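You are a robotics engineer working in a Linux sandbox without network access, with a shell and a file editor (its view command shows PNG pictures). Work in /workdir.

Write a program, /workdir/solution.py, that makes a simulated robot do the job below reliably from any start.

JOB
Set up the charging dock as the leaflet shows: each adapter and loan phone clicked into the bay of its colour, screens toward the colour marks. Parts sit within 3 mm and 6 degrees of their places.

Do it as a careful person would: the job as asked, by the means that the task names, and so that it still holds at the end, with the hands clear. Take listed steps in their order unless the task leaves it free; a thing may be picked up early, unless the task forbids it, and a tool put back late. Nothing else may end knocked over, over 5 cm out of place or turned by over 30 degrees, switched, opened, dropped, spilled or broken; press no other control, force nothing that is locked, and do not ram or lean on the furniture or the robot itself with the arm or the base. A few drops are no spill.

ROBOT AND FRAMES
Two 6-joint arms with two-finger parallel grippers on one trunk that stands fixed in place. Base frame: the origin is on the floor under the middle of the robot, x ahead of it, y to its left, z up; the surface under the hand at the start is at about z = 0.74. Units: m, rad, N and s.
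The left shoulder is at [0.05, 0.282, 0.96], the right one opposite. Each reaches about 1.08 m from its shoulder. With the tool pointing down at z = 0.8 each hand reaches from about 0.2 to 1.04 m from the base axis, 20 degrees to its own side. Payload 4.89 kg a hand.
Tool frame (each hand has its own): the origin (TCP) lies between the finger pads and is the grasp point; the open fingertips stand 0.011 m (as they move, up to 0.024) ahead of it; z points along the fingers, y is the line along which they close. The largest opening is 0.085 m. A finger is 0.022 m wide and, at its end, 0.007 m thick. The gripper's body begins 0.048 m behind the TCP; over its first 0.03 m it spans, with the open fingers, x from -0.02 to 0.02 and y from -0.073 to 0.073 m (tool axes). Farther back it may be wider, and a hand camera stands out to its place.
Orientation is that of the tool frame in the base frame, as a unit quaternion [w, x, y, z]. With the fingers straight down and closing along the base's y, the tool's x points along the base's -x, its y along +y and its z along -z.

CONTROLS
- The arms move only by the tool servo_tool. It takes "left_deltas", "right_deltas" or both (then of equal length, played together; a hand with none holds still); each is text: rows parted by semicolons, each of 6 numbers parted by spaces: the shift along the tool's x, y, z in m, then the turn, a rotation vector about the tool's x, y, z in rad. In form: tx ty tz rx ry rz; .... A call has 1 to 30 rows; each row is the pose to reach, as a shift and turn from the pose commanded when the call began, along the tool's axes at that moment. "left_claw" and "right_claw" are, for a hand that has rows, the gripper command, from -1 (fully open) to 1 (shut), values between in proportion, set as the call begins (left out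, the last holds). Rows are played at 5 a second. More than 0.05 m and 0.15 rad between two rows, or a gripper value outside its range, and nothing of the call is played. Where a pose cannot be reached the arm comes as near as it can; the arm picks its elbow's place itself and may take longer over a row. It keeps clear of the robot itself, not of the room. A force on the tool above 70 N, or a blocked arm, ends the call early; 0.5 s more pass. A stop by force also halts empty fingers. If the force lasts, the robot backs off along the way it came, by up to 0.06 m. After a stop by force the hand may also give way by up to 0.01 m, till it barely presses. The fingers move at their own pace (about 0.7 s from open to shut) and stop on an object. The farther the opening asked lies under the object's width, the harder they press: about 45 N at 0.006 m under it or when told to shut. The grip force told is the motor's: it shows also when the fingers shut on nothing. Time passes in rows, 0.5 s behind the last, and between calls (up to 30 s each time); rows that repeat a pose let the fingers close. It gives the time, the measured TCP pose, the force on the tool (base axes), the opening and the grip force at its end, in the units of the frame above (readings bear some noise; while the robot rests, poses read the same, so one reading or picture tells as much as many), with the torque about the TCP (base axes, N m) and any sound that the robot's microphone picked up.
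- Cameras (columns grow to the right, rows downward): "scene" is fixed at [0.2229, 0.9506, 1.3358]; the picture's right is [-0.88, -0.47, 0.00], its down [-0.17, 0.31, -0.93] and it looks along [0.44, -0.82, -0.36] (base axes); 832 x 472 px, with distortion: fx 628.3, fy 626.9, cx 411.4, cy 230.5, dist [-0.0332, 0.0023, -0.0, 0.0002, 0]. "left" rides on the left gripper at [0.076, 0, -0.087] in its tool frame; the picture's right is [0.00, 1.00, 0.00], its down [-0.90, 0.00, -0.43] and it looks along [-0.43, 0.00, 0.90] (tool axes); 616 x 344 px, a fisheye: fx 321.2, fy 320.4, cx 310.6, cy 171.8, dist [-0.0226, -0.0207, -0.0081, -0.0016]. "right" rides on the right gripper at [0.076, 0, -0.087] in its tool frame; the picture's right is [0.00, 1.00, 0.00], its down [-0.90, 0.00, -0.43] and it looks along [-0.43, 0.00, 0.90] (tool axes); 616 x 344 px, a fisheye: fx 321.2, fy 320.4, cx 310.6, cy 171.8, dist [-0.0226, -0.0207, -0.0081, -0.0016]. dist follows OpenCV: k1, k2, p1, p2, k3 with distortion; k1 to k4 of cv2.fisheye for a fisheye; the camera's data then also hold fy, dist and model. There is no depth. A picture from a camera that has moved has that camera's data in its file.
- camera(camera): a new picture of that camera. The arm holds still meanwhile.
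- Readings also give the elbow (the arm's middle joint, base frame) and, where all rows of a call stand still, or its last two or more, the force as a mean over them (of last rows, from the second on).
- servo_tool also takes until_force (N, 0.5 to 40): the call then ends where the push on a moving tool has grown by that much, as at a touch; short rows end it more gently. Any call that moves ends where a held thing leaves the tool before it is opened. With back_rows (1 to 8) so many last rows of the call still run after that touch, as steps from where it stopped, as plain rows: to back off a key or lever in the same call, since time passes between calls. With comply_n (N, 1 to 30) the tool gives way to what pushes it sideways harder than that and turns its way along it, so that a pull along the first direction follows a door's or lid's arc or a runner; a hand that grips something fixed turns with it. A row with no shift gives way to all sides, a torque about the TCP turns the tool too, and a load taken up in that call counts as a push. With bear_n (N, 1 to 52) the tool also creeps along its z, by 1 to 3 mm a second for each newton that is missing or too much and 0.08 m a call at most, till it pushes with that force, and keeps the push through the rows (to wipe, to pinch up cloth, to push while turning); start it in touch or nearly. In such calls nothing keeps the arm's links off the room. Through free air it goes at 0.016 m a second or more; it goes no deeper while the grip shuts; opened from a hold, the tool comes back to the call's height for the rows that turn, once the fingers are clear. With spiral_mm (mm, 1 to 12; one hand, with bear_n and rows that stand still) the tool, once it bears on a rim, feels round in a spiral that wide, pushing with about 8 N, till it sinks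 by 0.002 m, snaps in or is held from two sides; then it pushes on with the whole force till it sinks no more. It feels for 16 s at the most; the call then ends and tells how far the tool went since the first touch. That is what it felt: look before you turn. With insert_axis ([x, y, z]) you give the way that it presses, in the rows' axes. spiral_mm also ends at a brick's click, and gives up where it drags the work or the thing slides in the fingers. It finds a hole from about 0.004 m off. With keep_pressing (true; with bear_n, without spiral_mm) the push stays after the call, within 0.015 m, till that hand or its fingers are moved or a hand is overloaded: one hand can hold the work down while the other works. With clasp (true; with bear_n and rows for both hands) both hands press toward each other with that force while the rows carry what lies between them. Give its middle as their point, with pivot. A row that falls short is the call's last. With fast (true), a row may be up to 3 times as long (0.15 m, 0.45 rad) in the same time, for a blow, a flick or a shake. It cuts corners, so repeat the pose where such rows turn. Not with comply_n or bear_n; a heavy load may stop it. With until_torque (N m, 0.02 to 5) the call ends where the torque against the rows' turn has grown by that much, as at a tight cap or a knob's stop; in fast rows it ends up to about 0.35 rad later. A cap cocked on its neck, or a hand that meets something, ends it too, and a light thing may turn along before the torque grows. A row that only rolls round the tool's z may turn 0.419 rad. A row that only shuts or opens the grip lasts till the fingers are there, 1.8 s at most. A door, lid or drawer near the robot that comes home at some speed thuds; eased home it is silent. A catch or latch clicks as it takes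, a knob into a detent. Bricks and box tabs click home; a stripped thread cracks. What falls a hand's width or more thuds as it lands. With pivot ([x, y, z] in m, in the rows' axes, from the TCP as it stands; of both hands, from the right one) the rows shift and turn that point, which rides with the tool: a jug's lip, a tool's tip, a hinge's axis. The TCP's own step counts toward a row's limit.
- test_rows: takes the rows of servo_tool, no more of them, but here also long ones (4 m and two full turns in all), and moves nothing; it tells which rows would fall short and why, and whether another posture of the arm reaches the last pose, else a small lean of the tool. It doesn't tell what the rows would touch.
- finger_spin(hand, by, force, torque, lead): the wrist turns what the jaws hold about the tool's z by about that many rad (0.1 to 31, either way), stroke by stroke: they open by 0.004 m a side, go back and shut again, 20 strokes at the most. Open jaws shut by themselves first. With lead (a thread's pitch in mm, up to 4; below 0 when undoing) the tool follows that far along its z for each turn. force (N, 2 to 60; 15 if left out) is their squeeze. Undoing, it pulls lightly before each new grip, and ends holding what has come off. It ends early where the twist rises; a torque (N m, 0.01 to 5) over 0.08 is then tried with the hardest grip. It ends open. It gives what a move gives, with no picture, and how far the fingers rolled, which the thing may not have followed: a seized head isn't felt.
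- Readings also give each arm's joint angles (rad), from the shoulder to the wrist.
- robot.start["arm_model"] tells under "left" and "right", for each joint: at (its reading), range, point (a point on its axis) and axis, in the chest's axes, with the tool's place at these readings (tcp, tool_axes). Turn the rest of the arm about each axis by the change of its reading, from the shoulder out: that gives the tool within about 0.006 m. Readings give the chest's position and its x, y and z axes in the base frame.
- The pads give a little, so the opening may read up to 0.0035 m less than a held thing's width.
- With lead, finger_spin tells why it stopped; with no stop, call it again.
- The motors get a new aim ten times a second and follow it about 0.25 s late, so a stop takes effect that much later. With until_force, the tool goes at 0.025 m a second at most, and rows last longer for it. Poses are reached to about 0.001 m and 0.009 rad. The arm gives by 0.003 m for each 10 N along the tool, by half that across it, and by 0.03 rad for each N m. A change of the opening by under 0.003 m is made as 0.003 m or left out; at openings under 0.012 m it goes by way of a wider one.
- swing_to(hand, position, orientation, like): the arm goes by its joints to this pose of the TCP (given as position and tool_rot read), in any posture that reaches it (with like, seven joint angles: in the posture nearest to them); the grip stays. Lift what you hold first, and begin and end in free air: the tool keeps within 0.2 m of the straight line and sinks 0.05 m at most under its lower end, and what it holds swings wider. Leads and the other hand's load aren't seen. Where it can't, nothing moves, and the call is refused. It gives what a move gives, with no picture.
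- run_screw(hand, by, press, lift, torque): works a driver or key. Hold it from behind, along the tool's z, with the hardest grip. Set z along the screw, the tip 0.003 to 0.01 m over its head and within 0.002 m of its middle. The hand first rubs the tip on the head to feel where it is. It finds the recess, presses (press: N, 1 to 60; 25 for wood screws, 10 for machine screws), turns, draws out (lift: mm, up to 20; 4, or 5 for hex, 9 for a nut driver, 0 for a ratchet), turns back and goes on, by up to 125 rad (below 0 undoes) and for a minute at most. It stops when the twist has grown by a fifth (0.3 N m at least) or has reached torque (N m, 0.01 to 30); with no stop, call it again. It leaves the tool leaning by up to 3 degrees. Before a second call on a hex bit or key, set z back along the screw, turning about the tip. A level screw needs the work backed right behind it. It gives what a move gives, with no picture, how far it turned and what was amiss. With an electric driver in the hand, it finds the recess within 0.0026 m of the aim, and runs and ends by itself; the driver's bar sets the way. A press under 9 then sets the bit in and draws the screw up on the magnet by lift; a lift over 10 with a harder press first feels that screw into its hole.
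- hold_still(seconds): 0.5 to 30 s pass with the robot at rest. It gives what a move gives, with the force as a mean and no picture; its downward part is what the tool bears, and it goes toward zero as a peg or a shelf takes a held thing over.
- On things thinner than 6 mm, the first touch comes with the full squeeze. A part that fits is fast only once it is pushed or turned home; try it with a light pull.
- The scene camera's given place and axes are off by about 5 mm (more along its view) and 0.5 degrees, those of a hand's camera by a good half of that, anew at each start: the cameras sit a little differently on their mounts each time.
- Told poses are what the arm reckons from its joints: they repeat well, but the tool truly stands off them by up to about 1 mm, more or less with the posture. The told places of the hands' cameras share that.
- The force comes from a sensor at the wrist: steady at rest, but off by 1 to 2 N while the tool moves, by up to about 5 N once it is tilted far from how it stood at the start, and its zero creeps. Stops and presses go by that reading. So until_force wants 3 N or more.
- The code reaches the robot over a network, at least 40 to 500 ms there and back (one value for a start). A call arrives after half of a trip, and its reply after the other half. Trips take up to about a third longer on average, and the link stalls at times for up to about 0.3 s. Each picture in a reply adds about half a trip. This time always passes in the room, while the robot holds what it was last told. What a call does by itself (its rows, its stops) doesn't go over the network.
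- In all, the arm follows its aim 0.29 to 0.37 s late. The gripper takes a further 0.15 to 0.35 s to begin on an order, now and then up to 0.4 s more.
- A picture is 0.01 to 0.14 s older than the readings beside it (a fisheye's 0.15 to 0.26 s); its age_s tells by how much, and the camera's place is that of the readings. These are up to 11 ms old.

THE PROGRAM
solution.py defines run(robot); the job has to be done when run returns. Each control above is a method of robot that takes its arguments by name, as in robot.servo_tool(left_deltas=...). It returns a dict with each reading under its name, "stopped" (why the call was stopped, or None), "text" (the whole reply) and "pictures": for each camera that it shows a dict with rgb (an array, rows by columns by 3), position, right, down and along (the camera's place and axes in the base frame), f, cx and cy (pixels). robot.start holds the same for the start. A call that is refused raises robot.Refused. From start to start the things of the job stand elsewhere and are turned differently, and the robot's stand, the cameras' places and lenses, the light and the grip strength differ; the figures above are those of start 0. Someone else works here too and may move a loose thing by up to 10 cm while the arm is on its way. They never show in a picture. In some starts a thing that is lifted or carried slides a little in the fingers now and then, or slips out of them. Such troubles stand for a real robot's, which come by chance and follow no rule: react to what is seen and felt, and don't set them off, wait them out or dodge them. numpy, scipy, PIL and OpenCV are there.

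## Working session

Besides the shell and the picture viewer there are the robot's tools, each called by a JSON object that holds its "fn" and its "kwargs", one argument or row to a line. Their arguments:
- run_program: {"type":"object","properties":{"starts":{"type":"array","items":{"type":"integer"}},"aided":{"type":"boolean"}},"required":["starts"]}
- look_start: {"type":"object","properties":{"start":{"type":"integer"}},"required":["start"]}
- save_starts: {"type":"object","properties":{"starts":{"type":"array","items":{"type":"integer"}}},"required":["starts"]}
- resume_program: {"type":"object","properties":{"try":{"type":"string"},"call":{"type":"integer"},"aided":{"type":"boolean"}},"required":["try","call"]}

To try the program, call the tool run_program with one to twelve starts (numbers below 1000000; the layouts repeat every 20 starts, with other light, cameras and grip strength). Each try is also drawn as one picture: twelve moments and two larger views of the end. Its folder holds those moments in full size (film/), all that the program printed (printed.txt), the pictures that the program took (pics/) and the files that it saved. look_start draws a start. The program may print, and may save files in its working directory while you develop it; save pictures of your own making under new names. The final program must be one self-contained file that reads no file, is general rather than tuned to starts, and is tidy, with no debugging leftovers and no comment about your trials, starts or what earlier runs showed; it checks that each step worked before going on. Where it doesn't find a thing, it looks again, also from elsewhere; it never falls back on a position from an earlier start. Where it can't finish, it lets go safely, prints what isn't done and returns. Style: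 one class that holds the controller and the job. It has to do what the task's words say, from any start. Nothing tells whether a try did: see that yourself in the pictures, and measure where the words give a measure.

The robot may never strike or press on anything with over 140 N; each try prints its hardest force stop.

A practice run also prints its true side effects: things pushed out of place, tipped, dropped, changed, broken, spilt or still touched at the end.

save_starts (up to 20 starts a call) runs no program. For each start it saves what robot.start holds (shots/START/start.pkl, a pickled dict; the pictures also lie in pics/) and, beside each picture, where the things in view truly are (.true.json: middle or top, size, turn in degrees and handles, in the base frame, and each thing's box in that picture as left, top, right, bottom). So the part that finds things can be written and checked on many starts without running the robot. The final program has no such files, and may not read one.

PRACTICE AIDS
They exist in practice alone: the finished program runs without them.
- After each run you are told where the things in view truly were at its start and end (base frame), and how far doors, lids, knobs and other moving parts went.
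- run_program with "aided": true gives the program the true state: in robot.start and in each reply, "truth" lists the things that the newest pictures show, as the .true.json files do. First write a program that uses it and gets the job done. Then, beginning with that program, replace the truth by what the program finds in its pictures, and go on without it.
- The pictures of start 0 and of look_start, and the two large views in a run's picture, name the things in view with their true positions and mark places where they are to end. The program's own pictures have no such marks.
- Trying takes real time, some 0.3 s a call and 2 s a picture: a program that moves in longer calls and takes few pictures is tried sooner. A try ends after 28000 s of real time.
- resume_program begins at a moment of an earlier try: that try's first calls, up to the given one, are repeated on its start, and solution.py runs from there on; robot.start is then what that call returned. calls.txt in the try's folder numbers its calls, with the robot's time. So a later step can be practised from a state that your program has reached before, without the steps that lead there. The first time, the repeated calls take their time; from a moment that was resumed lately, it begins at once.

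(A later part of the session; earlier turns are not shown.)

```bash
cd /workdir && cat dev/build.sh && cat src/a_geom.py
```

```text
#!/bin/bash
cd /workdir
python - "$@" <<'P'
import sys
s='\n\n\n'.join(open(f'src/{n}.py').read().strip('\n') for n in('a_geom','b_vis','c_job'))+'\n'
open('dev/final.py','w').write(s)
s=''.join(l for l in s.splitlines(True) if 'DEBUG' not in l)
d=dict(zip(('adapter','back rest','phone'),map(int,sys.argv[1]))) if sys.argv[1:] and sys.argv[1].isdigit() else {}
open('solution.py','w').write(s if 'final' in sys.argv else s+open('dev/hook.py').read().replace('__DROPS__',repr(d)))
P
python -m py_compile solution.py && wc -l dev/final.py
"""Set up the charging dock in the leaflet's order: adapters, back rests, loan phones.

Poses are 4x4 matrices in the base frame. A part's frame lies in the middle of its
foot, with x toward its back, y along its width and z up. The dock's frame lies on
its top, in the middle of the row of colour marks, with the same axes.
"""
from collections import Counter
from contextlib import suppress
from functools import cache
from itertools import product
from types import SimpleNamespace

import cv2
import numpy as np
from numpy.linalg import inv, norm
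from scipy.optimize import least_squares
from scipy.spatial.transform import Rotation

MM = 0.001
DEG = np.pi / 180
SIDES = {"left": 1, "right": -1}
OTHER = {"left": "right", "right": "left"}
DOWN = np.diag([-1.0, 1.0, -1.0, 1.0])

ARM_BASE = np.array([0.06, 0.42, 0.96])
UPPER_ARM, FOREARM, ARM_OFFSET, WRIST, HAND = 0.425, 0.392, 0.134, 0.1, 0.242
WIDEST = 0.085
LIFT = 0.045
RELEASE = 0.008
NUDGES = ((0, 0), (-1.2, 0), (1.2, 0), (0, 1.5), (0, -1.5), (-2.4, 0), (2.4, 0))
MOST_MOVES, MOST_SETBACKS = 30, 6

BENCH_Z = 0.74
BENCH_HALF = 0.43
DOCK_HEIGHT = 0.014
BAY_PITCH = 0.088
HOLDER_FLOOR = 0.012
HOLDER_SLOTS = (-0.072, -0.024, 0.024, 0.072)
REST_LEAN = -0.9 * DEG
LEAFLET_LEAN = 30 * DEG
GOOD_FIT = 0.5

# How far a fit may shift a part (x, y, z in mm) and turn it (about x, y, z in degrees).
ANYHOW = (4, 4, 4, 8, 8, 8)
STANDING = (3, 3, 0.4, 0.05, 0.05, 6)
FIXED = (2, 2, 0.5, 0.1, 0.1, 0.3)
GRIPPED = (0.3, 0.3, 0.05, 0.15, 0.05, 0.3)
SLID = (0.2, 0.5, 2, 0.2, 1, 0.5)

# The mix of red, green and blue in which each colour stands out against black.
COLOURS = {"red": (1.2, 0.0, -0.2), "yellow": (0.8, 0.6, -0.2),
           "green": (0.0, 1.6, -0.5), "white": (1.0, 0.4, 0.0)}

# seat: the foot's place in its bay; entry: how far over the seat the guide begins;
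# hover: where, ahead of the seat and over it, the part is clear of all that stands in the bay;
# push: the force that sets it into the guide, short of the click.
KINDS = {
    "adapter": SimpleNamespace(size=np.array([10, 26, 17.3]) * MM, seat=(0.0255, 0.0),
                               entry=0.0093, hover=(0, 0.034), push=12, clicks=True),
    "back rest": SimpleNamespace(size=np.array([4, 48, 76]) * MM, seat=(0.038, 0.0),
                                 entry=0.0133, hover=(0, 0.040), push=8, clicks=False),
    "phone": SimpleNamespace(size=np.array([9, 58, 124]) * MM, seat=(0.0255, 0.0175),
                             entry=0.0065, hover=(-0.02, 0.025), push=7, clicks=True),
}


# ---------------------------------------------------------------- geometry

def pose(x=0.0, y=0.0, z=0.0, yaw=0.0, pitch=0.0, roll=0.0):
    result = np.eye(4)
    result[:3, :3] = Rotation.from_euler("ZYX", [yaw, pitch, roll]).as_matrix()
    result[:3, 3] = x, y, z
    return result


def from_vector(vector):
    """Poses from rows of shift and rotation vector."""
    rows = np.reshape(vector, (-1, 6))
    result = np.tile(np.eye(4), (len(rows), 1, 1))
    result[:, :3, :3] = Rotation.from_rotvec(rows[:, 3:]).as_matrix()
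    result[:, :3, 3] = rows[:, :3]
    return result.reshape(*np.shape(vector)[:-1], 4, 4)


def to_vector(frame):
    return np.r_[frame[:3, 3], Rotation.from_matrix(frame[:3, :3]).as_rotvec()]


def shifted(frame, x=0.0, y=0.0, z=0.0):
    result = frame.copy()
    result[:3, 3] += x, y, z
    return result


def upright(tool, point):
    """A frame at a point, with its y along the line on which the fingers close and its z as steep as that allows."""
    result, y = pose(*point), tool[:3, 1]
    x = np.array([y[1], -y[0], 0]) / np.hypot(y[0], y[1])
    result[:3, :3] = np.c_[x, y, np.cross(x, y)]
    return result


def raised(tool, height):
    """A tool pose moved up, the way that the fingers slide off what is between them."""
    return shifted(tool, *upright(tool, np.zeros(3))[:3, 2] * height)


def tilt_of(tool):
    return np.arccos(np.clip(-tool[2, 2], -1, 1))


def apply(frame, points):
    return np.asarray(points) @ np.swapaxes(frame[..., :3, :3], -1, -2) + frame[..., None, :3, 3]


def apart(first, second):
    """Distance and angle between two poses."""
    vector = to_vector(inv(first) @ second)
    return norm(vector[:3]), norm(vector[3:])


def span(reach, step):
    return np.arange(-round(reach / step), round(reach / step) + 1) * step


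def offsets(x=(0,), y=(0,), z=(0,), roll=(0,), pitch=(0,), yaw=(0,)):
    return from_vector(list(product(x, y, z, roll, pitch, yaw)))


def box(frame, xs, ys, zs):
    """A box from its limits in mm, as the pose of its middle and its half sizes."""
    limits = np.array([xs, ys, zs], float) * MM
    middle = shifted(np.eye(4), *limits.mean(1))
    return frame @ middle, np.abs(limits[:, 1] - limits[:, 0]) / 2


def box_distance(boxes, points):
    """Distance of each point from the nearest box, below zero inside one."""
    frames, halves = map(np.array, zip(*boxes))
    out = abs((points.reshape(-1, 3) - frames[:, None, :3, 3]) @ frames[:, :3, :3]) - halves[:, None]
    return (norm(np.maximum(out, 0), axis=-1) + np.minimum(out.max(-1), 0)).min(0).reshape(points.shape[:-1])


def box_points(frame, half, counts):
    return apply(frame, list(product(*map(np.linspace, -half, half, counts))))


def first_hit(boxes, eye, ways, grow):
    """How many times its length each way from the eye goes before it meets a box."""
    result = np.full(len(ways), np.inf)
    for frame, half in boxes:
        start = (eye - frame[:3, 3]) @ frame[:3, :3]
        way = frame[:3, :3].T @ ways.T + 1e-12
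        low, high = (-half - grow - start)[:, None] / way, (half + grow - start)[:, None] / way
        enter, leave = np.minimum(low, high).max(0), np.maximum(low, high).min(0)
        result = np.where((enter < leave) & (leave > 0), np.minimum(result, enter), result)
    return result


# ---------------------------------------------------------------- arms

def mirrored(hand, frames):
    """The right arm is the mirror image of the left one."""
    flip = np.diag([1.0, SIDES[hand], 1.0, 1.0])
    return flip @ frames @ flip


def posture(hand, tool):
    """Swing, shoulder, elbow and the wrist's pitch, roll and turn for a tool pose."""
    tool = mirrored(hand, tool)
    x, y, z = tool[:3, 3] - HAND * tool[:3, 2] - ARM_BASE
    out = np.sqrt(max(x * x + y * y - ARM_OFFSET ** 2, 0))
    swing = np.arctan2(y, x) + np.arctan2(ARM_OFFSET, out)
    pitch, roll, turn = Rotation.from_matrix((pose(yaw=-swing) @ tool @ DOWN)[:3, :3]).as_euler("YXZ")
    out, z = out - WRIST * np.cos(pitch), z + WRIST * np.sin(pitch)
    elbow = np.arccos(np.clip((out * out + z * z - UPPER_ARM ** 2 - FOREARM ** 2) / (2 * UPPER_ARM * FOREARM), -1, 1))
    shoulder = np.arctan2(out, z) - np.arctan2(FOREARM * np.sin(elbow), UPPER_ARM + FOREARM * np.cos(elbow))
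    return np.array([swing, shoulder, elbow, pitch, roll, turn])


def in_reach(angles, margin=0.0):
    _, _, elbow, pitch, roll, turn = abs(angles)
    return 0.22 + 3 * margin < elbow < 2.5 - margin and turn < 3.02 - margin and max(pitch, roll) < 1.3 - margin


def home(hand):
    return pose(0.42, 0.38 * SIDES[hand], 1.06) @ DOWN


@cache
def parked(hand):
    return box(home(hand), (-55, 160), (-80, 80), (-320, 25))


def arm_shape(hand, postures):
    """For each posture, the tool's pose and points along the middle of the forearm and the wrist."""
    swing, shoulder, elbow, pitch, roll, turn = postures.T
    upright = np.array([0.0, 0.0, 1.0])
    outward = np.stack([np.cos(swing), np.sin(swing), 0 * swing], -1)

    def link(length, angle):
        return length * (np.sin(angle)[:, None] * outward + np.cos(angle)[:, None] * upright)

    joints = np.cumsum([ARM_BASE + link(UPPER_ARM, shoulder), link(FOREARM, shoulder + elbow),
                        ARM_OFFSET * np.cross(outward, upright), link(WRIST, pitch + 90 * DEG)], 0)
    turns = Rotation.from_euler("z", swing[:, None]) * Rotation.from_euler("YXZ", postures[:, 3:])
    tools = from_vector(np.c_[joints[-1], turns.as_rotvec()]) @ DOWN @ pose(z=HAND)
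    joints = [*joints, joints[-1] + 0.06 * tools[:, :3, 2]]
    points = np.concatenate([np.linspace(a, b, 5, axis=1)[:, 1:] for a, b in zip(joints, joints[1:])], 1)
    return mirrored(hand, tools), points * (1, SIDES[hand], 1)


def stride(first, second):
    """About how far the hand's parts move between two poses."""
    distance, angle = apart(first, second)
    return max(distance, 0.3 * angle)


def sweep(hand, first, last, step):
    """Evenly spaced postures from one to another, the tool moving by a step at the most."""
    tools = arm_shape(hand, np.linspace(first, last, 6))[0]
    count = int(5 * max(map(stride, tools, tools[1:])) / step) + 1
    return np.linspace(first, last, count + 1)[1:]


def clearance(hand, postures, spheres, boxes):
    """For each posture, how far the arm and the spheres on its tool stay from the boxes and the parked hand."""
    boxes = [*boxes, parked(OTHER[hand])]
    tools, arm = arm_shape(hand, postures)
    points = np.concatenate([apply(tools, spheres[:, :3]), arm], 1)
    return (box_distance(boxes, points) - np.r_[spheres[:, 3], np.full(arm.shape[1], 0.055)]).min(1)


def access(hand, tool, gap, boxes):
    """The cost of coming down to a tool pose; infinite where the hand can't."""
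    if tilt_of(tool) > 62 * DEG or abs(tool[2, 1]) > 0.75:
        return np.inf
    postures = np.array([posture(hand, tool), posture(hand, raised(tool, LIFT))])
    if not all(in_reach(angles, 0.03) for angles in postures):
        return np.inf
    room = clearance(hand, np.linspace(*postures, 4), hand_spheres(gap), boxes)
    if room.min() < 0.001 or room[-1] < 0.007:
        return np.inf
    return (max(0, 0.004 - room.min()) / 0.002 + 3 * max(0, 0.6 - postures[:, 2].min())
            + 0.1 * abs(postures[0, 5]) + tilt_of(tool) / (30 * DEG) + 0.5 - SIDES[hand] * tool[1, 3])


def line(start, goal, step):
    count = max(1, int(np.ceil(stride(start, goal) / step)))
    return start @ from_vector(np.outer(np.arange(1, count + 1) / count, to_vector(inv(start) @ goal)))


def eye_pose(target, distance, yaw=0, pitch=25):
    """The tool's pose at which its camera looks at a point, so many degrees off the vertical."""
    sight = pose(*target, yaw * DEG, -pitch * DEG)
    return sight @ pose(z=distance, pitch=25.4 * DEG) @ DOWN @ pose(-0.076, 0, 0.087)


# ---------------------------------------------------------------- shapes

def part_boxes(kind, frame):
    depth, width, height = KINDS[kind].size / MM
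    boxes = [box(frame, (-depth / 2, depth / 2), (-width / 2, width / 2), (0, height))]
    if kind == "adapter":
        boxes.append(box(frame, (-1.3, 1.3), (-4.2, 4.2), (height, 24)))
    if kind == "back rest":
        boxes.append(box(frame, (-7, -2), (-18, 18), (34, 66)))
    return boxes


def part_points(kind, frame):
    return np.vstack([box_points(*piece, counts) for piece, counts in zip(part_boxes(kind, frame), ((2, 4, 7), (2, 2, 2)))])


def middle_of(kind, frame):
    return part_boxes(kind, frame)[0][0][:3, 3]


def misfit(kind, first, second):
    """How far a part's points lie apart between two poses."""
    return norm(part_points(kind, first) - part_points(kind, second), axis=1)


def set_on(kind, attitude, x, y, z):
    """The pose of a part in this attitude that rests on the level z with its middle over x, y."""
    middle = middle_of(kind, attitude)
    return shifted(attitude, x - middle[0], y - middle[1], z - part_points(kind, attitude)[:, 2].min())


def holder_boxes(frame):
    return [box(frame, (-95, 95), (-41, 41), (-12, 0))] + [
        box(frame @ pose(x), (-11, 11), (-34, 34), (0, 22)) for x in HOLDER_SLOTS]


def dock_boxes(dock):
    boxes = [box(dock, (-15, 69), (-186, 186), (-14, 0))]
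    for y in (np.arange(4) - 1.5) * BAY_PITCH / MM:
        boxes += [box(dock, (18.2, 32.8), (y - 15.3, y + 15.3), (0, 9)),
                  box(dock, (33.4, 42.6), (y - 26.6, y + 26.6), (0, 13))]
    return boxes


def leaflet_boxes(frame):
    return [box(frame @ pose(pitch=LEAFLET_LEAN), (-2, 20), (-214, 214), (0, 310)),
            box(frame, (0, 180), (-214, 214), (0, 6)), box(frame, (90, 180), (-214, 214), (0, 160))]


def room_boxes(dock):
    """The wall and the two neighbouring work places with their cards."""
    return [box(dock, (285, 400), (-1000, 1000), (-14, 1000)),
            box(dock, (-360, 400), (400, 1000), (-60, -17)),
            box(dock, (-360, 400), (-1000, -400), (-60, -17)),
            box(dock, (-360, 400), (470, 1000), (-14, 40)),
            box(dock, (-142, 20), (-1000, -440), (-14, 100)),
            box(dock, (10, 400), (-1000, -450), (-14, 400)),
            box(dock, (30, 400), (530, 1000), (-14, 300))]


def tip_length(gap):
    """How far the fingertips stand ahead of the TCP at this opening."""
    return 0.011 + 0.94 * (np.sqrt(0.05715 ** 2 - (gap / 2 - 0.0049) ** 2) - 0.043)


def finger_boxes(tool, gap):
    half, tip = gap / 2 / MM, tip_length(gap) / MM
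    boxes = [box(tool, (-21, 21), (-80, 80), (-100, -46))]
    for side in (1, -1):
        boxes += [box(tool, (-12, 12), (side * (half + 0.8), side * (half + 15)), (tip - 40, tip + 1)),
                  box(tool, (-21, 21), (side * (half - 2), side * (half + 38)), (-50, tip - 35))]
    return boxes


@cache
def hand_spheres(gap):
    """Rows of x, y, z and radius that cover the gripper and its camera, in the tool frame."""
    half, tip = gap / 2 / MM, tip_length(gap) / MM
    rows = [(0, 0, -105, 46), (0, 0, -135, 46), (0, 0, -170, 48), (82, 0, -100, 28), (55, 0, -112, 16)]
    for side in (1, -1):
        rows += [(x, side * (half + y), tip, 0) for x in (-11, -5.5, 0, 5.5, 11) for y in (0.5, 7)]
        rows += [(x, side * (half + 7), tip - z, 6.5) for x in (-5, 5) for z in (10, 18, 26, 34)]
        rows += [(x, side * (half + 9), tip - 46, 10) for x in (-11, 11)]
        rows += [(0, side * y, z, 13) for y, z in np.linspace((half + 23, tip - 48), (61, -80), 5)]
        rows.append((0, side * 28, -70, 24))
    return np.array(rows) * MM


def twins(kind, frame):
    """The poses in which a part looks the same: an adapter has no front."""
    return [frame, frame @ pose(yaw=np.pi)] if kind == "adapter" else [frame]


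def squared(grasp, planned):
    """A grasp after the shutting fingers have centred and squared the part."""
    change = to_vector(planned @ inv(grasp))
    axis = planned[:3, 1]
    return inv(from_vector(np.r_[change[:3] - axis * (axis @ change[:3]), axis * (axis @ change[3:])])) @ planned


def grip(kind, yaw, tilt, x, z, cost):
    """A way to hold a part, with the middle of the fingertips at x, z (mm) in its frame turned by yaw."""
    size = KINDS[kind].size
    across, width = size[1::-1] if yaw % 180 else size[:2]
    tips = pose(x * MM, 0, z * MM, pitch=-tilt * DEG) @ DOWN
    side = apply(inv(tips), np.mgrid[-0.48:0.48:25j, 0:1, 0:1:125j].reshape(3, -1).T * (across, 0, size[2]))
    area = across * size[2] * np.mean((abs(side[:, 0]) < 0.011) & (side[:, 2] < 0)) / MM ** 2
    if ((abs(side[:, 0]) < 0.02) & (side[:, 2] < -0.038)).any():
        area = 0
    return SimpleNamespace(grasp=pose(yaw=yaw * DEG) @ tips @ pose(z=-tip_length(width)), width=width,
                           area=area, cost=cost)


@cache
def firm_grips(kind):
    """Deep grips across the width of an upright part, with the camera before its front."""
    if kind == "adapter":
        return [grip(kind, yaw, *row) for yaw in (0, 180) for row in ((0, -6.5, 5.5, 0), (15, -1, 8.5, 1), (30, 2, 11, 1))]
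    top = KINDS[kind].size[2] / MM
    return [grip(kind, 0, tilt, 11 * np.sin(tilt * DEG), top - 16 - 11 * np.cos(tilt * DEG), 0)
            for tilt in range(0, 61, 10)]


@cache
def other_grips(kind):
    """Grips from all sides, some with only a corner of the pads, so that the fingers stay off what the part lies on."""
    depth, width, height = KINDS[kind].size / MM
    grips = []
    for yaw, tilt in product(range(0, 360, 90), range(-165, 181, 15)):
        sin, cos = np.sin(tilt * DEG), np.cos(tilt * DEG)
        far_side = (width if yaw % 180 else depth) / 2
        xs = [np.sign(sin) * (far_side + over - 11 * abs(cos)) for over in (-1.2, 3.5, 9)] if tilt % 180 else (0, 8, -8)
        zs = [z + 11 * abs(sin) for z in (1.3, 4, 10)] if kind == "adapter" else (0.3 * height, 0.65 * height, height - 24)
        for x, z in product(xs, (height / 2, *zs)):
            way = grip(kind, yaw, tilt, x, z, 3 + abs(z - height / 2) / 30)
            way.cost += 40 / (way.area + 5)
            grips += [way] * (way.area > 6)
    return grips


def touches(kind):
    """Ways to set the tips of the nearly shut fingers on a part's top."""
    return [SimpleNamespace(width=0.009, cost=0, grasp=pose(z=KINDS[kind].size[2], pitch=-tilt * DEG) @ DOWN
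                            @ pose(-0.011 * (tilt > 0), 0, -tip_length(0.015))) for tilt in (0, 15, 30)]


@cache
def part_skin(kind):
    """Points strewn over a part's surface, and their outward normals."""
    faces = [(frame, half, sign * np.eye(3)[axis], half.prod() / half[axis])
             for frame, half in part_boxes(kind, np.eye(4))[:2 if kind == "adapter" else 1]
             for axis, sign in product(range(3), (1, -1))]
    total, rows = sum(face[3] for face in faces), []
    for frame, half, normal, area in faces:
        spread = np.outer(np.arange(round(240 * area / total)) + len(rows), (0.8192, 0.671, 0.5497)) % 1 * 2 - 1
        rows += [np.r_[point, normal] for point in apply(frame, np.where(normal, normal, spread) * half)]
    return np.hsplit(np.array(rows), 2)


def edge(start, end, mix=(0, 0, 0), step=3.0):
    """Rows of point, direction and colour mix along an edge given in mm.

    With a mix, the picture must be brighter in it on the edge's left side.
    """
    start, end = np.array(start, float), np.array(end, float)
    length = norm(end - start)
    way = (end - start) / length
    along = np.linspace(1.8, length - 1.8, max(2, round(length / step)))
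    return np.array([np.r_[(start + way * a) * MM, way, mix] for a in along])


def outline(corners, mix=(0, 0, 0), step=3.0):
    return np.vstack([edge(a, b, mix, step) for a, b in zip(corners, corners[1:] + corners[:1])])


def mark_edges(bays):
    return np.vstack([outline([(-8, y / MM - 27, 0), (8, y / MM - 27, 0), (8, y / MM + 27, 0),
                               (-8, y / MM + 27, 0)], COLOURS[colour], 4) for colour, y in bays.items()])


@cache
def part_edges(kind, colour):
    if kind == "phone":
        case = -np.array(COLOURS[colour])
        return np.vstack([
            outline([(-4.5, 15, 96), (-4.5, -15, 96), (-4.5, -15, 108), (-4.5, 15, 108)], COLOURS["white"]),
            edge((-4.5, 20, 4), (-4.5, -20, 4), case), edge((-4.5, -26.5, 10), (-4.5, -26.5, 114), case, 5),
            edge((-4.5, -20, 120), (-4.5, 20, 120), case), edge((-4.5, 26.5, 114), (-4.5, 26.5, 10), case, 5),
            outline([(4.5, -29, 0), (4.5, 29, 0), (4.5, 29, 124), (4.5, -29, 124)], step=6)])
    x, y, z = KINDS[kind].size / MM / (2, 2, 1) - ((0.18, 0.25, 0) if kind == "adapter" else (0, 0, 0))
    corners = [(-x, -y), (x, -y), (x, y), (-x, y)]
    step = 2 if kind == "adapter" else 4
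    edges = [outline([(*c, level) for c in corners], step=step) for level in (0.25, z)]
    edges += [edge((*c, 0), (*c, z), step=2 * step) for c in corners]
    if kind == "adapter":
        edges.append(outline([(-1.1, -4.2, 24), (1.1, -4.2, 24), (1.1, 4.2, 24), (-1.1, 4.2, 24)], step=2))
    if kind == "back rest":
        dark = (-0.6, -0.6, -0.6)
        edges += [edge((-7, 18, 34), (-7, -18, 34), dark, 4), edge((-7, -18, 34), (-7, -18, 66), dark, 4),
                  edge((-2, -18, 73), (-2, 18, 73), step=4), edge((-7, 18, 66), (-7, 18, 34), dark, 4)]
    return np.vstack(edges)
```

```bash
cd /workdir && cat src/b_vis.py
```

```text
# ---------------------------------------------------------------- vision
DEBUG = []

def make_view(picture, tool, gap, mount):
    """A hand camera's picture with its pose, its colour masks and its gradients."""
    told = np.eye(4)
    u, _, vt = np.linalg.svd(np.array([picture[k] for k in ("right", "down", "along")], float).T)
    told[:3, :3], told[:3, 3] = u @ vt, picture["position"]
    image = np.asarray(picture["rgb"], np.float32)
    smooth = cv2.GaussianBlur(image, (0, 0), 0.8)
    hue, sat, val = cv2.split(cv2.cvtColor(smooth / 255, cv2.COLOR_RGB2HSV))
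    blue = (hue > 200) & (hue < 232) & (sat > 0.42) & (val > 0.2)
    light = np.median(val[blue]) if blue.sum() > 500 else 0.8
    masks = {"bench": blue & (val > 0.5 * light),
             "red": ((hue > 325) | (hue < 14)) & (sat > 0.27) & (val > 0.2),
             "yellow": (hue > 39) & (hue < 70) & (sat > 0.22) & (val > 0.3),
             "green": (hue > 95) & (hue < 180) & (sat > 0.2) & (val > 0.2),
             "white": (sat < 0.2) & (val > 0.68 * light),
             "wood": (hue > 18) & (hue < 40) & (sat > 0.28) & (val > 0.18)}
    slopes = np.stack([cv2.Sobel(smooth, -1, *order, scale=1 / 8) for order in ((1, 0), (0, 1))], -1)
    return SimpleNamespace(told=told, frame=told @ mount, image=image, masks=masks,
                           slopes=slopes, fingers=finger_boxes(tool, gap), lens=np.array(picture["dist"]),
                           focal=np.array([picture["f"], picture["fy"]]),
                           centre=np.array([picture["cx"], picture["cy"]]))


def lens_scale(view, angle):
    return np.polyval(np.r_[view.lens[::-1], 1], np.minimum(angle, 1.2) ** 2)


def project(view, points):
    local = (points - view.frame[:3, 3]) @ view.frame[:3, :3]
    radius = np.hypot(local[..., 0], local[..., 1]) + 1e-12
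    angle = np.arctan2(radius, local[..., 2])
    return local[..., :2] * (angle * lens_scale(view, angle) / radius)[..., None] * view.focal + view.centre


def sight_lines(view, pixels):
    flat = (np.asarray(pixels, float) - view.centre) / view.focal
    angle = radius = norm(flat, axis=-1, keepdims=True) + 1e-12
    for _ in range(10):
        angle = radius / lens_scale(view, angle)
    return np.concatenate([flat * np.sin(angle) / radius, np.cos(angle)], -1) @ view.frame[:3, :3].T


def on_level(view, pixels, z):
    """Where the pixels' lines of sight meet the level z."""
    rays = sight_lines(view, pixels)
    return view.frame[:3, 3] + rays * (z - view.frame[2, 3]) / np.minimum(rays[..., 2:], -0.01)


def in_picture(view, pixels):
    size = np.array(view.image.shape[1::-1])
    return ((pixels > 5) & (pixels < size - 6)).all(-1) & (norm(pixels - view.centre, axis=-1) < 0.49 * size[0])


def in_sight(view, points, boxes=()):
    eye = view.frame[:3, 3]
    free = first_hit(view.fingers + list(boxes), eye, points - eye, -0.4 * MM) >= 1
    return free & in_picture(view, project(view, points))


def lookup(array, pixels):
    index = np.clip(np.rint(pixels).astype(int), 0, np.array(array.shape[1::-1]) - 1)
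    return array[index[..., 1], index[..., 0]]


def blobs(view, colour, z):
    """Middle, length and width of each patch of a colour, taken to lie at the level z."""
    mask = cv2.morphologyEx(view.masks[colour].astype(np.uint8), cv2.MORPH_OPEN, np.ones((2, 2), np.uint8))
    for contour in cv2.findContours(mask, cv2.RETR_LIST, cv2.CHAIN_APPROX_NONE)[0]:
        if len(contour) >= 12:
            middle, sides, _ = cv2.minAreaRect(on_level(view, contour[:, 0] - 1, z)[:, :2].astype(np.float32))
            yield np.r_[middle, z], max(sides), min(sides)


def edge_pixels(view, frames, edges):
    """Where edges fall in the picture, and the unit normals toward their left side."""
    pixels = project(view, apply(frames, edges[:, :3]))
    way = project(view, apply(frames, edges[:, :3] + 1e-4 * edges[:, 3:6])) - pixels
    way /= norm(way, axis=-1, keepdims=True) + 1e-12
    return pixels, way[..., ::-1] * (1, -1)


def contrast(change, mix):
    return np.where(mix.any(-1), np.maximum((change * mix).sum(-1), 0), norm(change, axis=-1))


def edge_scores(views, frames, edges, boxes):
    """How well the edges lie on edges in the pictures, for each of some neighbouring poses."""
    total, count = np.zeros(len(frames)), 0
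    for view in views:
        shown = edges[in_sight(view, apply(frames[len(frames) // 2], edges[:, :3]), boxes)]
        pixels, normals = edge_pixels(view, frames, shown)
        slopes = lookup(view.slopes, pixels)
        across = contrast(np.einsum("...ck,...k->...c", slopes, normals), shown[:, 6:])
        along = norm(np.einsum("...ck,...k->...c", slopes, normals[..., ::-1] * (1, -1)), axis=-1)
        total += (across / (across + 2 * along + 12)).sum(-1)
        count += len(shown)
    return total / max(count, 10)


def find_edges(view, frame, edges, reach):
    """The nearest strong step across each edge: its pixel, its normal and its strength."""
    pixels, normals = edge_pixels(view, frame, edges)
    steps = span(reach + 2.5, 0.25)
    line = pixels[:, None] + normals[:, None] * steps[:, None]
    way = normals[:, None, ::-1] * (1, -1)
    profile = np.mean([cv2.remap(view.image, (line + k * way).astype(np.float32), None, cv2.INTER_LINEAR)
                       for k in range(-2, 3)], 0)
    strength, steps = contrast(profile[:, 4:] - profile[:, :-4], edges[:, None, 6:]), steps[2:-2]
    peaks = (strength >= np.roll(strength, 1, 1)) & (strength >= np.roll(strength, -1, 1)) & (abs(steps) <= reach)
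    best = np.argmax(strength * peaks * np.exp(-(steps / reach) ** 2), 1)
    peak = (strength * peaks)[np.arange(len(best)), best]
    weight = np.maximum(strength - 0.6 * peak[:, None], 0) * (abs(steps - steps[best, None]) <= 1.5)
    shift = (weight * steps).sum(1) / (weight.sum(1) + 1e-9)
    return pixels + normals * shift[:, None], normals, peak


def fit_edges(views, frame, edges, boxes, slack, reaches=(3, 2, 1.5)):
    """Draw a pose onto the pictures' edges, within a slack.

    Returns the pose, the share of the edges in sight that were found, and how many were in sight.
    """
    slack = np.asarray(slack) * np.repeat([MM, DEG], 3)
    shown = [(view, edges[in_sight(view, apply(frame, edges[:, :3]), boxes)]) for view in views]
    shown = [(view, some) for view, some in shown if len(some)]
    if sum(len(some) for _, some in shown) < 15:
        return frame, 0.0, 0

    def misses(change):
        trial = frame @ from_vector(change * slack)
        return np.concatenate([((project(view, apply(trial, some[:, :3])) - pixels) * normals).sum(1)
                               for (view, some), (pixels, normals, _) in zip(shown, found)])

    change = np.zeros(6)
    for reach in reaches:
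        found = [find_edges(view, frame @ from_vector(change * slack), some, reach) for view, some in shown]
        strength = np.concatenate([peak for _, _, peak in found])
        miss = misses(change)
        slope = np.array([(misses(change + 0.01 * axis) - miss) / 0.01 for axis in np.eye(6)]).T
        for _ in range(6):
            weight = np.clip((strength - 3) / 12, 0, 1) / (1 + (3 * miss / reach) ** 2)
            step = -np.linalg.solve(slope.T * weight @ slope + np.eye(6), slope.T @ (weight * miss) + change)
            change, miss = change + step, miss + slope @ step
    return frame @ from_vector(change * slack), np.mean((abs(miss) < 0.9) & (strength > 5)), len(miss)


def find_dock(view):
    """The dock's pose and each colour's place along it, from four marks in an even row."""
    marks = [[middle for middle, length, width in blobs(view, colour, BENCH_Z + DOCK_HEIGHT)
              if abs(length - 0.056) < 0.011 and abs(width - 0.018) < 0.009] for colour in COLOURS]
    for row in map(np.array, product(*marks)):
        places = (np.argsort(np.argsort(row[:, 1])) - 1.5) * BAY_PITCH
        way = places @ row / norm(places @ row)
        if norm(row - row.mean(0) - np.outer(places, way), axis=1).max() < 0.008:
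            return pose(*row.mean(0), yaw=np.arctan2(-way[0], way[1])), dict(zip(COLOURS, places))
    return None


def fit_mount(views, dock, edges):
    """How a camera truly sits on its hand, and the dock's pose, from several views of the marks."""
    slack = np.r_[4 * MM, 4 * MM, 6 * MM, [0.5 * DEG] * 3, 0.02, 0.02, 0.02 * MM, 0.1 * DEG, 0.1 * DEG, 0.1]

    def place(change):
        for view in views:
            view.frame = view.told @ from_vector(change[:6] * slack[:6])
        return dock @ from_vector(change[6:12] * slack[6:])

    def misses(change):
        points = apply(place(change), edges[:, :3])
        return np.concatenate([((project(view, points) - pixels) * normals).sum(1)[good] + change[12]
                               for view, pixels, normals, good in found] + [change])

    change = np.zeros(13)
    for reach in (12, 8, 4, 2):
        frame, found = place(change), []
        for view in views:
            pixels, normals, peak = find_edges(view, frame, edges, reach)
            found.append((view, pixels, normals, (peak > 12) & in_sight(view, apply(frame, edges[:, :3]))))
        change = least_squares(misses, change, loss="soft_l1", f_scale=0.5).x
    return from_vector(change[:6] * slack[:6]), place(change), np.median(abs(misses(change)))


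def find_footprints(views, dock, z, colour, inside, yaws, count):
    """Poses at the level z where a patch of this colour and shape is ringed by bare bench.

    inside is a picture of the shape, 2 mm a cell: 1 in it, -1 on bare bench, 0 where either may be.
    """
    xs, ys = np.arange(-0.30, 0.40, 0.002), span(0.6, 0.002)
    cells = apply(dock, np.stack(np.meshgrid(xs, ys, [z - dock[2, 3]], indexing="ij"), -1).reshape(-1, 3))
    seen, bare, coloured = np.zeros((3, len(cells)))
    for view in views:
        pixels, shown = project(view, cells), in_sight(view, cells)
        seen += shown
        bare += shown & lookup(view.masks["bench"], pixels)
        coloured += shown & lookup(view.masks[colour], pixels)
    evidence = np.where(bare > 0.2 * seen, -1, coloured > 0.2 * seen).astype(np.float32).reshape(len(xs), -1)
    middle = (np.array(inside.shape[::-1]) - 1) / 2
    scores = np.array([cv2.filter2D(evidence, -1, cv2.warpAffine(
        inside, cv2.getRotationMatrix2D(tuple(middle), yaw / DEG, 1), inside.shape[::-1]),
        borderType=cv2.BORDER_CONSTANT) for yaw in yaws]) / abs(inside).sum()
    scores[:, :, abs(ys) > 0.46] = 0
    frames = []
    while len(frames) < count and scores.max() > 0.45:
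        k, i, j = np.unravel_index(scores.argmax(), scores.shape)
        frames.append(dock @ pose(xs[i], ys[j], z - dock[2, 3], yaws[k]))
        scores[:, np.hypot(xs[:, None] - xs[i], ys - ys[j]) < 0.12] = 0
    return frames


def find_holders(views, dock):
    x, y = np.abs(np.meshgrid(span(120, 2), span(120, 2), indexing="ij"))
    inside = 2.0 * ((x < 95) & (y < 39)) - ((x < 107) & (y < 51))
    inside[(abs(y - 39) < 2) & (x < 95)] = 0
    return find_footprints(views, dock, BENCH_Z + HOLDER_FLOOR, "wood", inside.astype(np.float32),
                           span(88, 2) * DEG, 2)


def find_leaflet(views, dock):
    """The middle of the leaflet's lower edge."""
    x, y = np.meshgrid(span(80, 2), span(240, 2), indexing="ij")
    inside = 2.0 * ((x > 0) & (x < 24) & (abs(y) < 210)) - ((x > -14) & (x < 24) & (abs(y) < 234))
    return find_footprints(views, dock, BENCH_Z, "white", inside.astype(np.float32), span(14, 1) * DEG, 1)


def new_part(kind, colour, frame=None, racked=False):
    return SimpleNamespace(kind=kind, colour=colour, frame=frame, racked=racked, bay=None, setbacks=0)


def name_of(part):
    return f"{part.colour} {part.kind}" if part.colour else part.kind


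def match(views, part, frame, boxes, slack, tries=np.eye(4)[None], pivot=None, **options):
    """Fit a part to the pictures, from the best of some tries round a pose. Tries and slack count from the pivot."""
    pivot = frame if pivot is None else pivot
    inner = inv(pivot) @ frame
    edges = part_edges(part.kind, part.colour)
    edges = np.c_[apply(inner, edges[:, :3]), edges[:, 3:6] @ inner[:3, :3].T, edges[:, 6:]]
    tries = pivot @ tries
    best = tries[edge_scores(views, tries, edges, boxes + part_boxes(part.kind, tries[len(tries) // 2] @ inner)).argmax()]
    best, quality, count = fit_edges(views, best, edges, boxes + part_boxes(part.kind, best @ inner), slack, **options)
    return SimpleNamespace(frame=best @ inner, quality=quality, weight=count * (quality - 0.4))


def share(views, points, *colours, boxes=()):
    """How often the points that are in sight show one of the colours."""
    hits = np.concatenate([np.any([lookup(view.masks[colour], project(view, points)) for colour in colours], 0)
                           [in_sight(view, points, boxes)] for view in views])
    return hits.sum() / max(len(hits), len(points) / 2)


def top_points(kind, frame):
    return apply(frame, np.array(list(product((-0.2, 0.2), (-0.38, -0.28, 0.28, 0.38), [1]))) * KINDS[kind].size)


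def is_gone(views, frame, half):
    """Whether the bench shows through a box."""
    return share(views, box_points(frame, np.maximum(half - 0.005, 0), (7, 5, 3)), "bench") > 0.1


def find_racked(views, holder):
    """The phones and back rests that stand in a holder."""
    slots = [holder @ pose(x) for x in HOLDER_SLOTS]
    tries = offsets(span(0.006, 0.001), span(0.0045, 0.0015))
    for slot in slots:
        colour = max(COLOURS, key=lambda colour: share(views, top_points("phone", slot), colour))
        for part in (new_part("phone", colour, slot, True), new_part("back rest", None, slot @ pose(pitch=REST_LEAN), True)):
            boxes = holder_boxes(holder) + [part_boxes(part.kind, other)[0] for other in slots if other is not slot]
            fit = match(views, part, part.frame, boxes, STANDING, tries)
            part.frame = fit.frame
            face = box_points(*box(fit.frame, (-2, -2), (-15, 15), (35, 65)), (1, 4, 4))
            filled = (share(views, top_points("phone", fit.frame), colour) if part.colour
                      else 1 - share(views, face, "bench", "wood"))
            if DEBUG: DEBUG.append((part, fit.quality, filled, filled))
            if fit.quality > 0.3 and filled > 0.5:
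                yield part
                break


def explain(view, scenery):
    """Note in a view which sort of known thing each pixel should show, and how far off that is."""
    rows, columns = view.image.shape[:2]
    pixels = np.stack(np.meshgrid(np.arange(0.5, columns, 2), np.arange(0.5, rows, 2)), -1)
    rays, eye = sight_lines(view, pixels.reshape(-1, 2)), view.frame[:3, 3]
    scenery = dict(scenery, other=scenery["other"] + view.fingers)
    depths = {sort: first_hit(boxes, eye, rays, 0.002 * np.array([1, 1, sort == "other"]))
              .reshape(pixels.shape[:2]).repeat(2, 0).repeat(2, 1)[:rows, :columns] for sort, boxes in scenery.items()}
    inside = in_picture(view, np.stack(np.meshgrid(range(columns), range(rows)), -1))
    view.depth = np.min(list(depths.values()), 0, initial=2) * inside
    view.shows = {sort: depth == view.depth for sort, depth in depths.items() if sort != "other"}


def evidence(view, part):
    """How much each pixel of an explained view speaks for a stray part (up to 1) or against it (-1)."""
    colour = part.colour or "white"
    bare = view.masks["bench"] | view.masks["wood"] & view.shows["wood"]
    own = view.masks[colour] & np.any([shown for sort, shown in view.shows.items() if sort != colour], 0)
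    strange = (view.shows["bench"] | view.shows["wood"]) * (0.3 if part.kind == "adapter" else 1)
    return cv2.GaussianBlur(np.select([bare, own], [-1, 1], strange).astype(np.float32), (0, 0), 1)


def support(view, signs, points):
    """The evidence at points in space; none outside the picture or behind known things."""
    pixels = project(view, points)
    return lookup(signs, pixels) * (norm(points - view.frame[:3, 3], axis=-1) < lookup(view.depth, pixels) + 0.006)


def find_spots(views, part, dock, boxes, count):
    """The likeliest places of a stray part: where the views agree on something unknown."""
    axes = np.arange(-0.19, 0.28, 0.004), span(BENCH_HALF, 0.004), np.array([-9, -1, 7, 15, 27, 40]) * MM
    cells = apply(dock, np.stack(np.meshgrid(*axes, indexing="ij"), -1))
    signs = np.array([support(view, evidence(view, part), cells) for view in views])
    agreed = np.maximum(signs.sum(0) / (1.5 + (signs != 0).sum(0)), 0)
    agreed[agreed > 0.1] *= box_distance(boxes, cells[agreed > 0.1]) > 0.002
    scores = cv2.GaussianBlur(agreed, (0, 0), KINDS[part.kind].size[1] / 0.016)
    for _ in range(count):
        spot = cells.reshape(-1, 3)[scores.argmax()]
        if DEBUG: DEBUG.append((spot, scores.max()))
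        yield spot
        scores[norm(cells - spot, axis=-1) < 0.05] = 0


def search_silhouettes(views, part, spot, boxes):
    """The few poses near a spot whose silhouettes cover the evidence best, in any attitude."""
    size, (points, normals) = KINDS[part.kind].size, part_skin(part.kind)
    foot, random = pose(z=-size[2] / 2), np.random.default_rng(0)
    signs = [evidence(view, part) for view in views]
    near = [piece for piece in boxes if box_distance([piece], spot) < norm(size)]

    def scores(frames):
        skin, total = apply(frames @ foot, points), 0
        outward = normals @ np.swapaxes(frames[..., :3, :3], -1, -2)
        for view, sign in zip(views, signs):
            way = view.frame[:3, 3] - skin
            total += (np.maximum((outward * way).sum(-1), 0) / norm(way, axis=-1) * support(view, sign, skin)).mean(-1)
        return total / len(views) + 50 * np.minimum(box_distance(near, skin[..., ::6, :]) + MM, 0).mean(-1)

    flat = [pose(yaw=yaw, pitch=pitch * DEG, roll=roll * DEG) for yaw in random.uniform(0, 2 * np.pi, 600)
            for pitch, roll in ((0, 0), (90, 0), (0, 90))]
    frames = np.vstack([flat, from_vector(np.c_[np.zeros((1800, 3)), random.normal(0, 2, (1800, 3))])])
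    frames[:, :3, 3] = spot + random.normal(0, 0.13 * norm(size), (len(frames), 3))
    frames = frames[np.argsort(-np.concatenate([scores(some) for some in np.split(frames, 6)]))]
    for count, scale in zip(np.geomspace(30, 4, 18).round().astype(int), np.geomspace(0.3, 0.02, 18)):
        steps = random.normal(0, scale, (count, 40, 6)) * np.repeat([0.3 * norm(size), 1], 3)
        steps *= (random.random(steps.shape) < 0.5) * (np.arange(40) > 0)[:, None]
        trials = frames[:count, None] @ from_vector(steps)
        values = scores(trials)
        frames = trials[np.arange(count), values.argmax(1)][np.argsort(-values.max(1))]
    if DEBUG: DEBUG.append(('sil', values.max(1), frames @ foot))
    return frames @ foot


def find_stray(views, part, spot, boxes):
    """The pose of a part that stands, lies or leans near a spot, or None."""
    height = KINDS[part.kind].size[2]
    flips = [pose(z=z, yaw=yaw, roll=np.pi * (z > 0)) for z in (0, height) for yaw in (0, np.pi)]
    fits = [match(views, part, frame @ flip, boxes, ANYHOW, pivot=frame @ pose(z=height / 2), reaches=(7, 5, 3, 2, 1.5))
            for frame in search_silhouettes(views, part, spot, boxes) for flip in flips]
    fit = max(fits, key=lambda fit: fit.weight)
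    if DEBUG: DEBUG.append(('fits', fits))
    axis = np.argmax(abs(fit.frame[2, :3]))
    lean = np.cross(fit.frame[:3, axis] * np.sign(fit.frame[2, axis]), (0, 0, 1))
    middle = middle_of(part.kind, fit.frame)
    flat = set_on(part.kind, from_vector(np.r_[0, 0, 0, lean]) @ fit.frame, *middle[:2], BENCH_Z)
    if misfit(part.kind, flat, fit.frame).max() < 0.003:
        fit = match(views, part, flat, boxes, STANDING, pivot=pose(*middle))
    return fit.frame if fit.quality > GOOD_FIT else None
```

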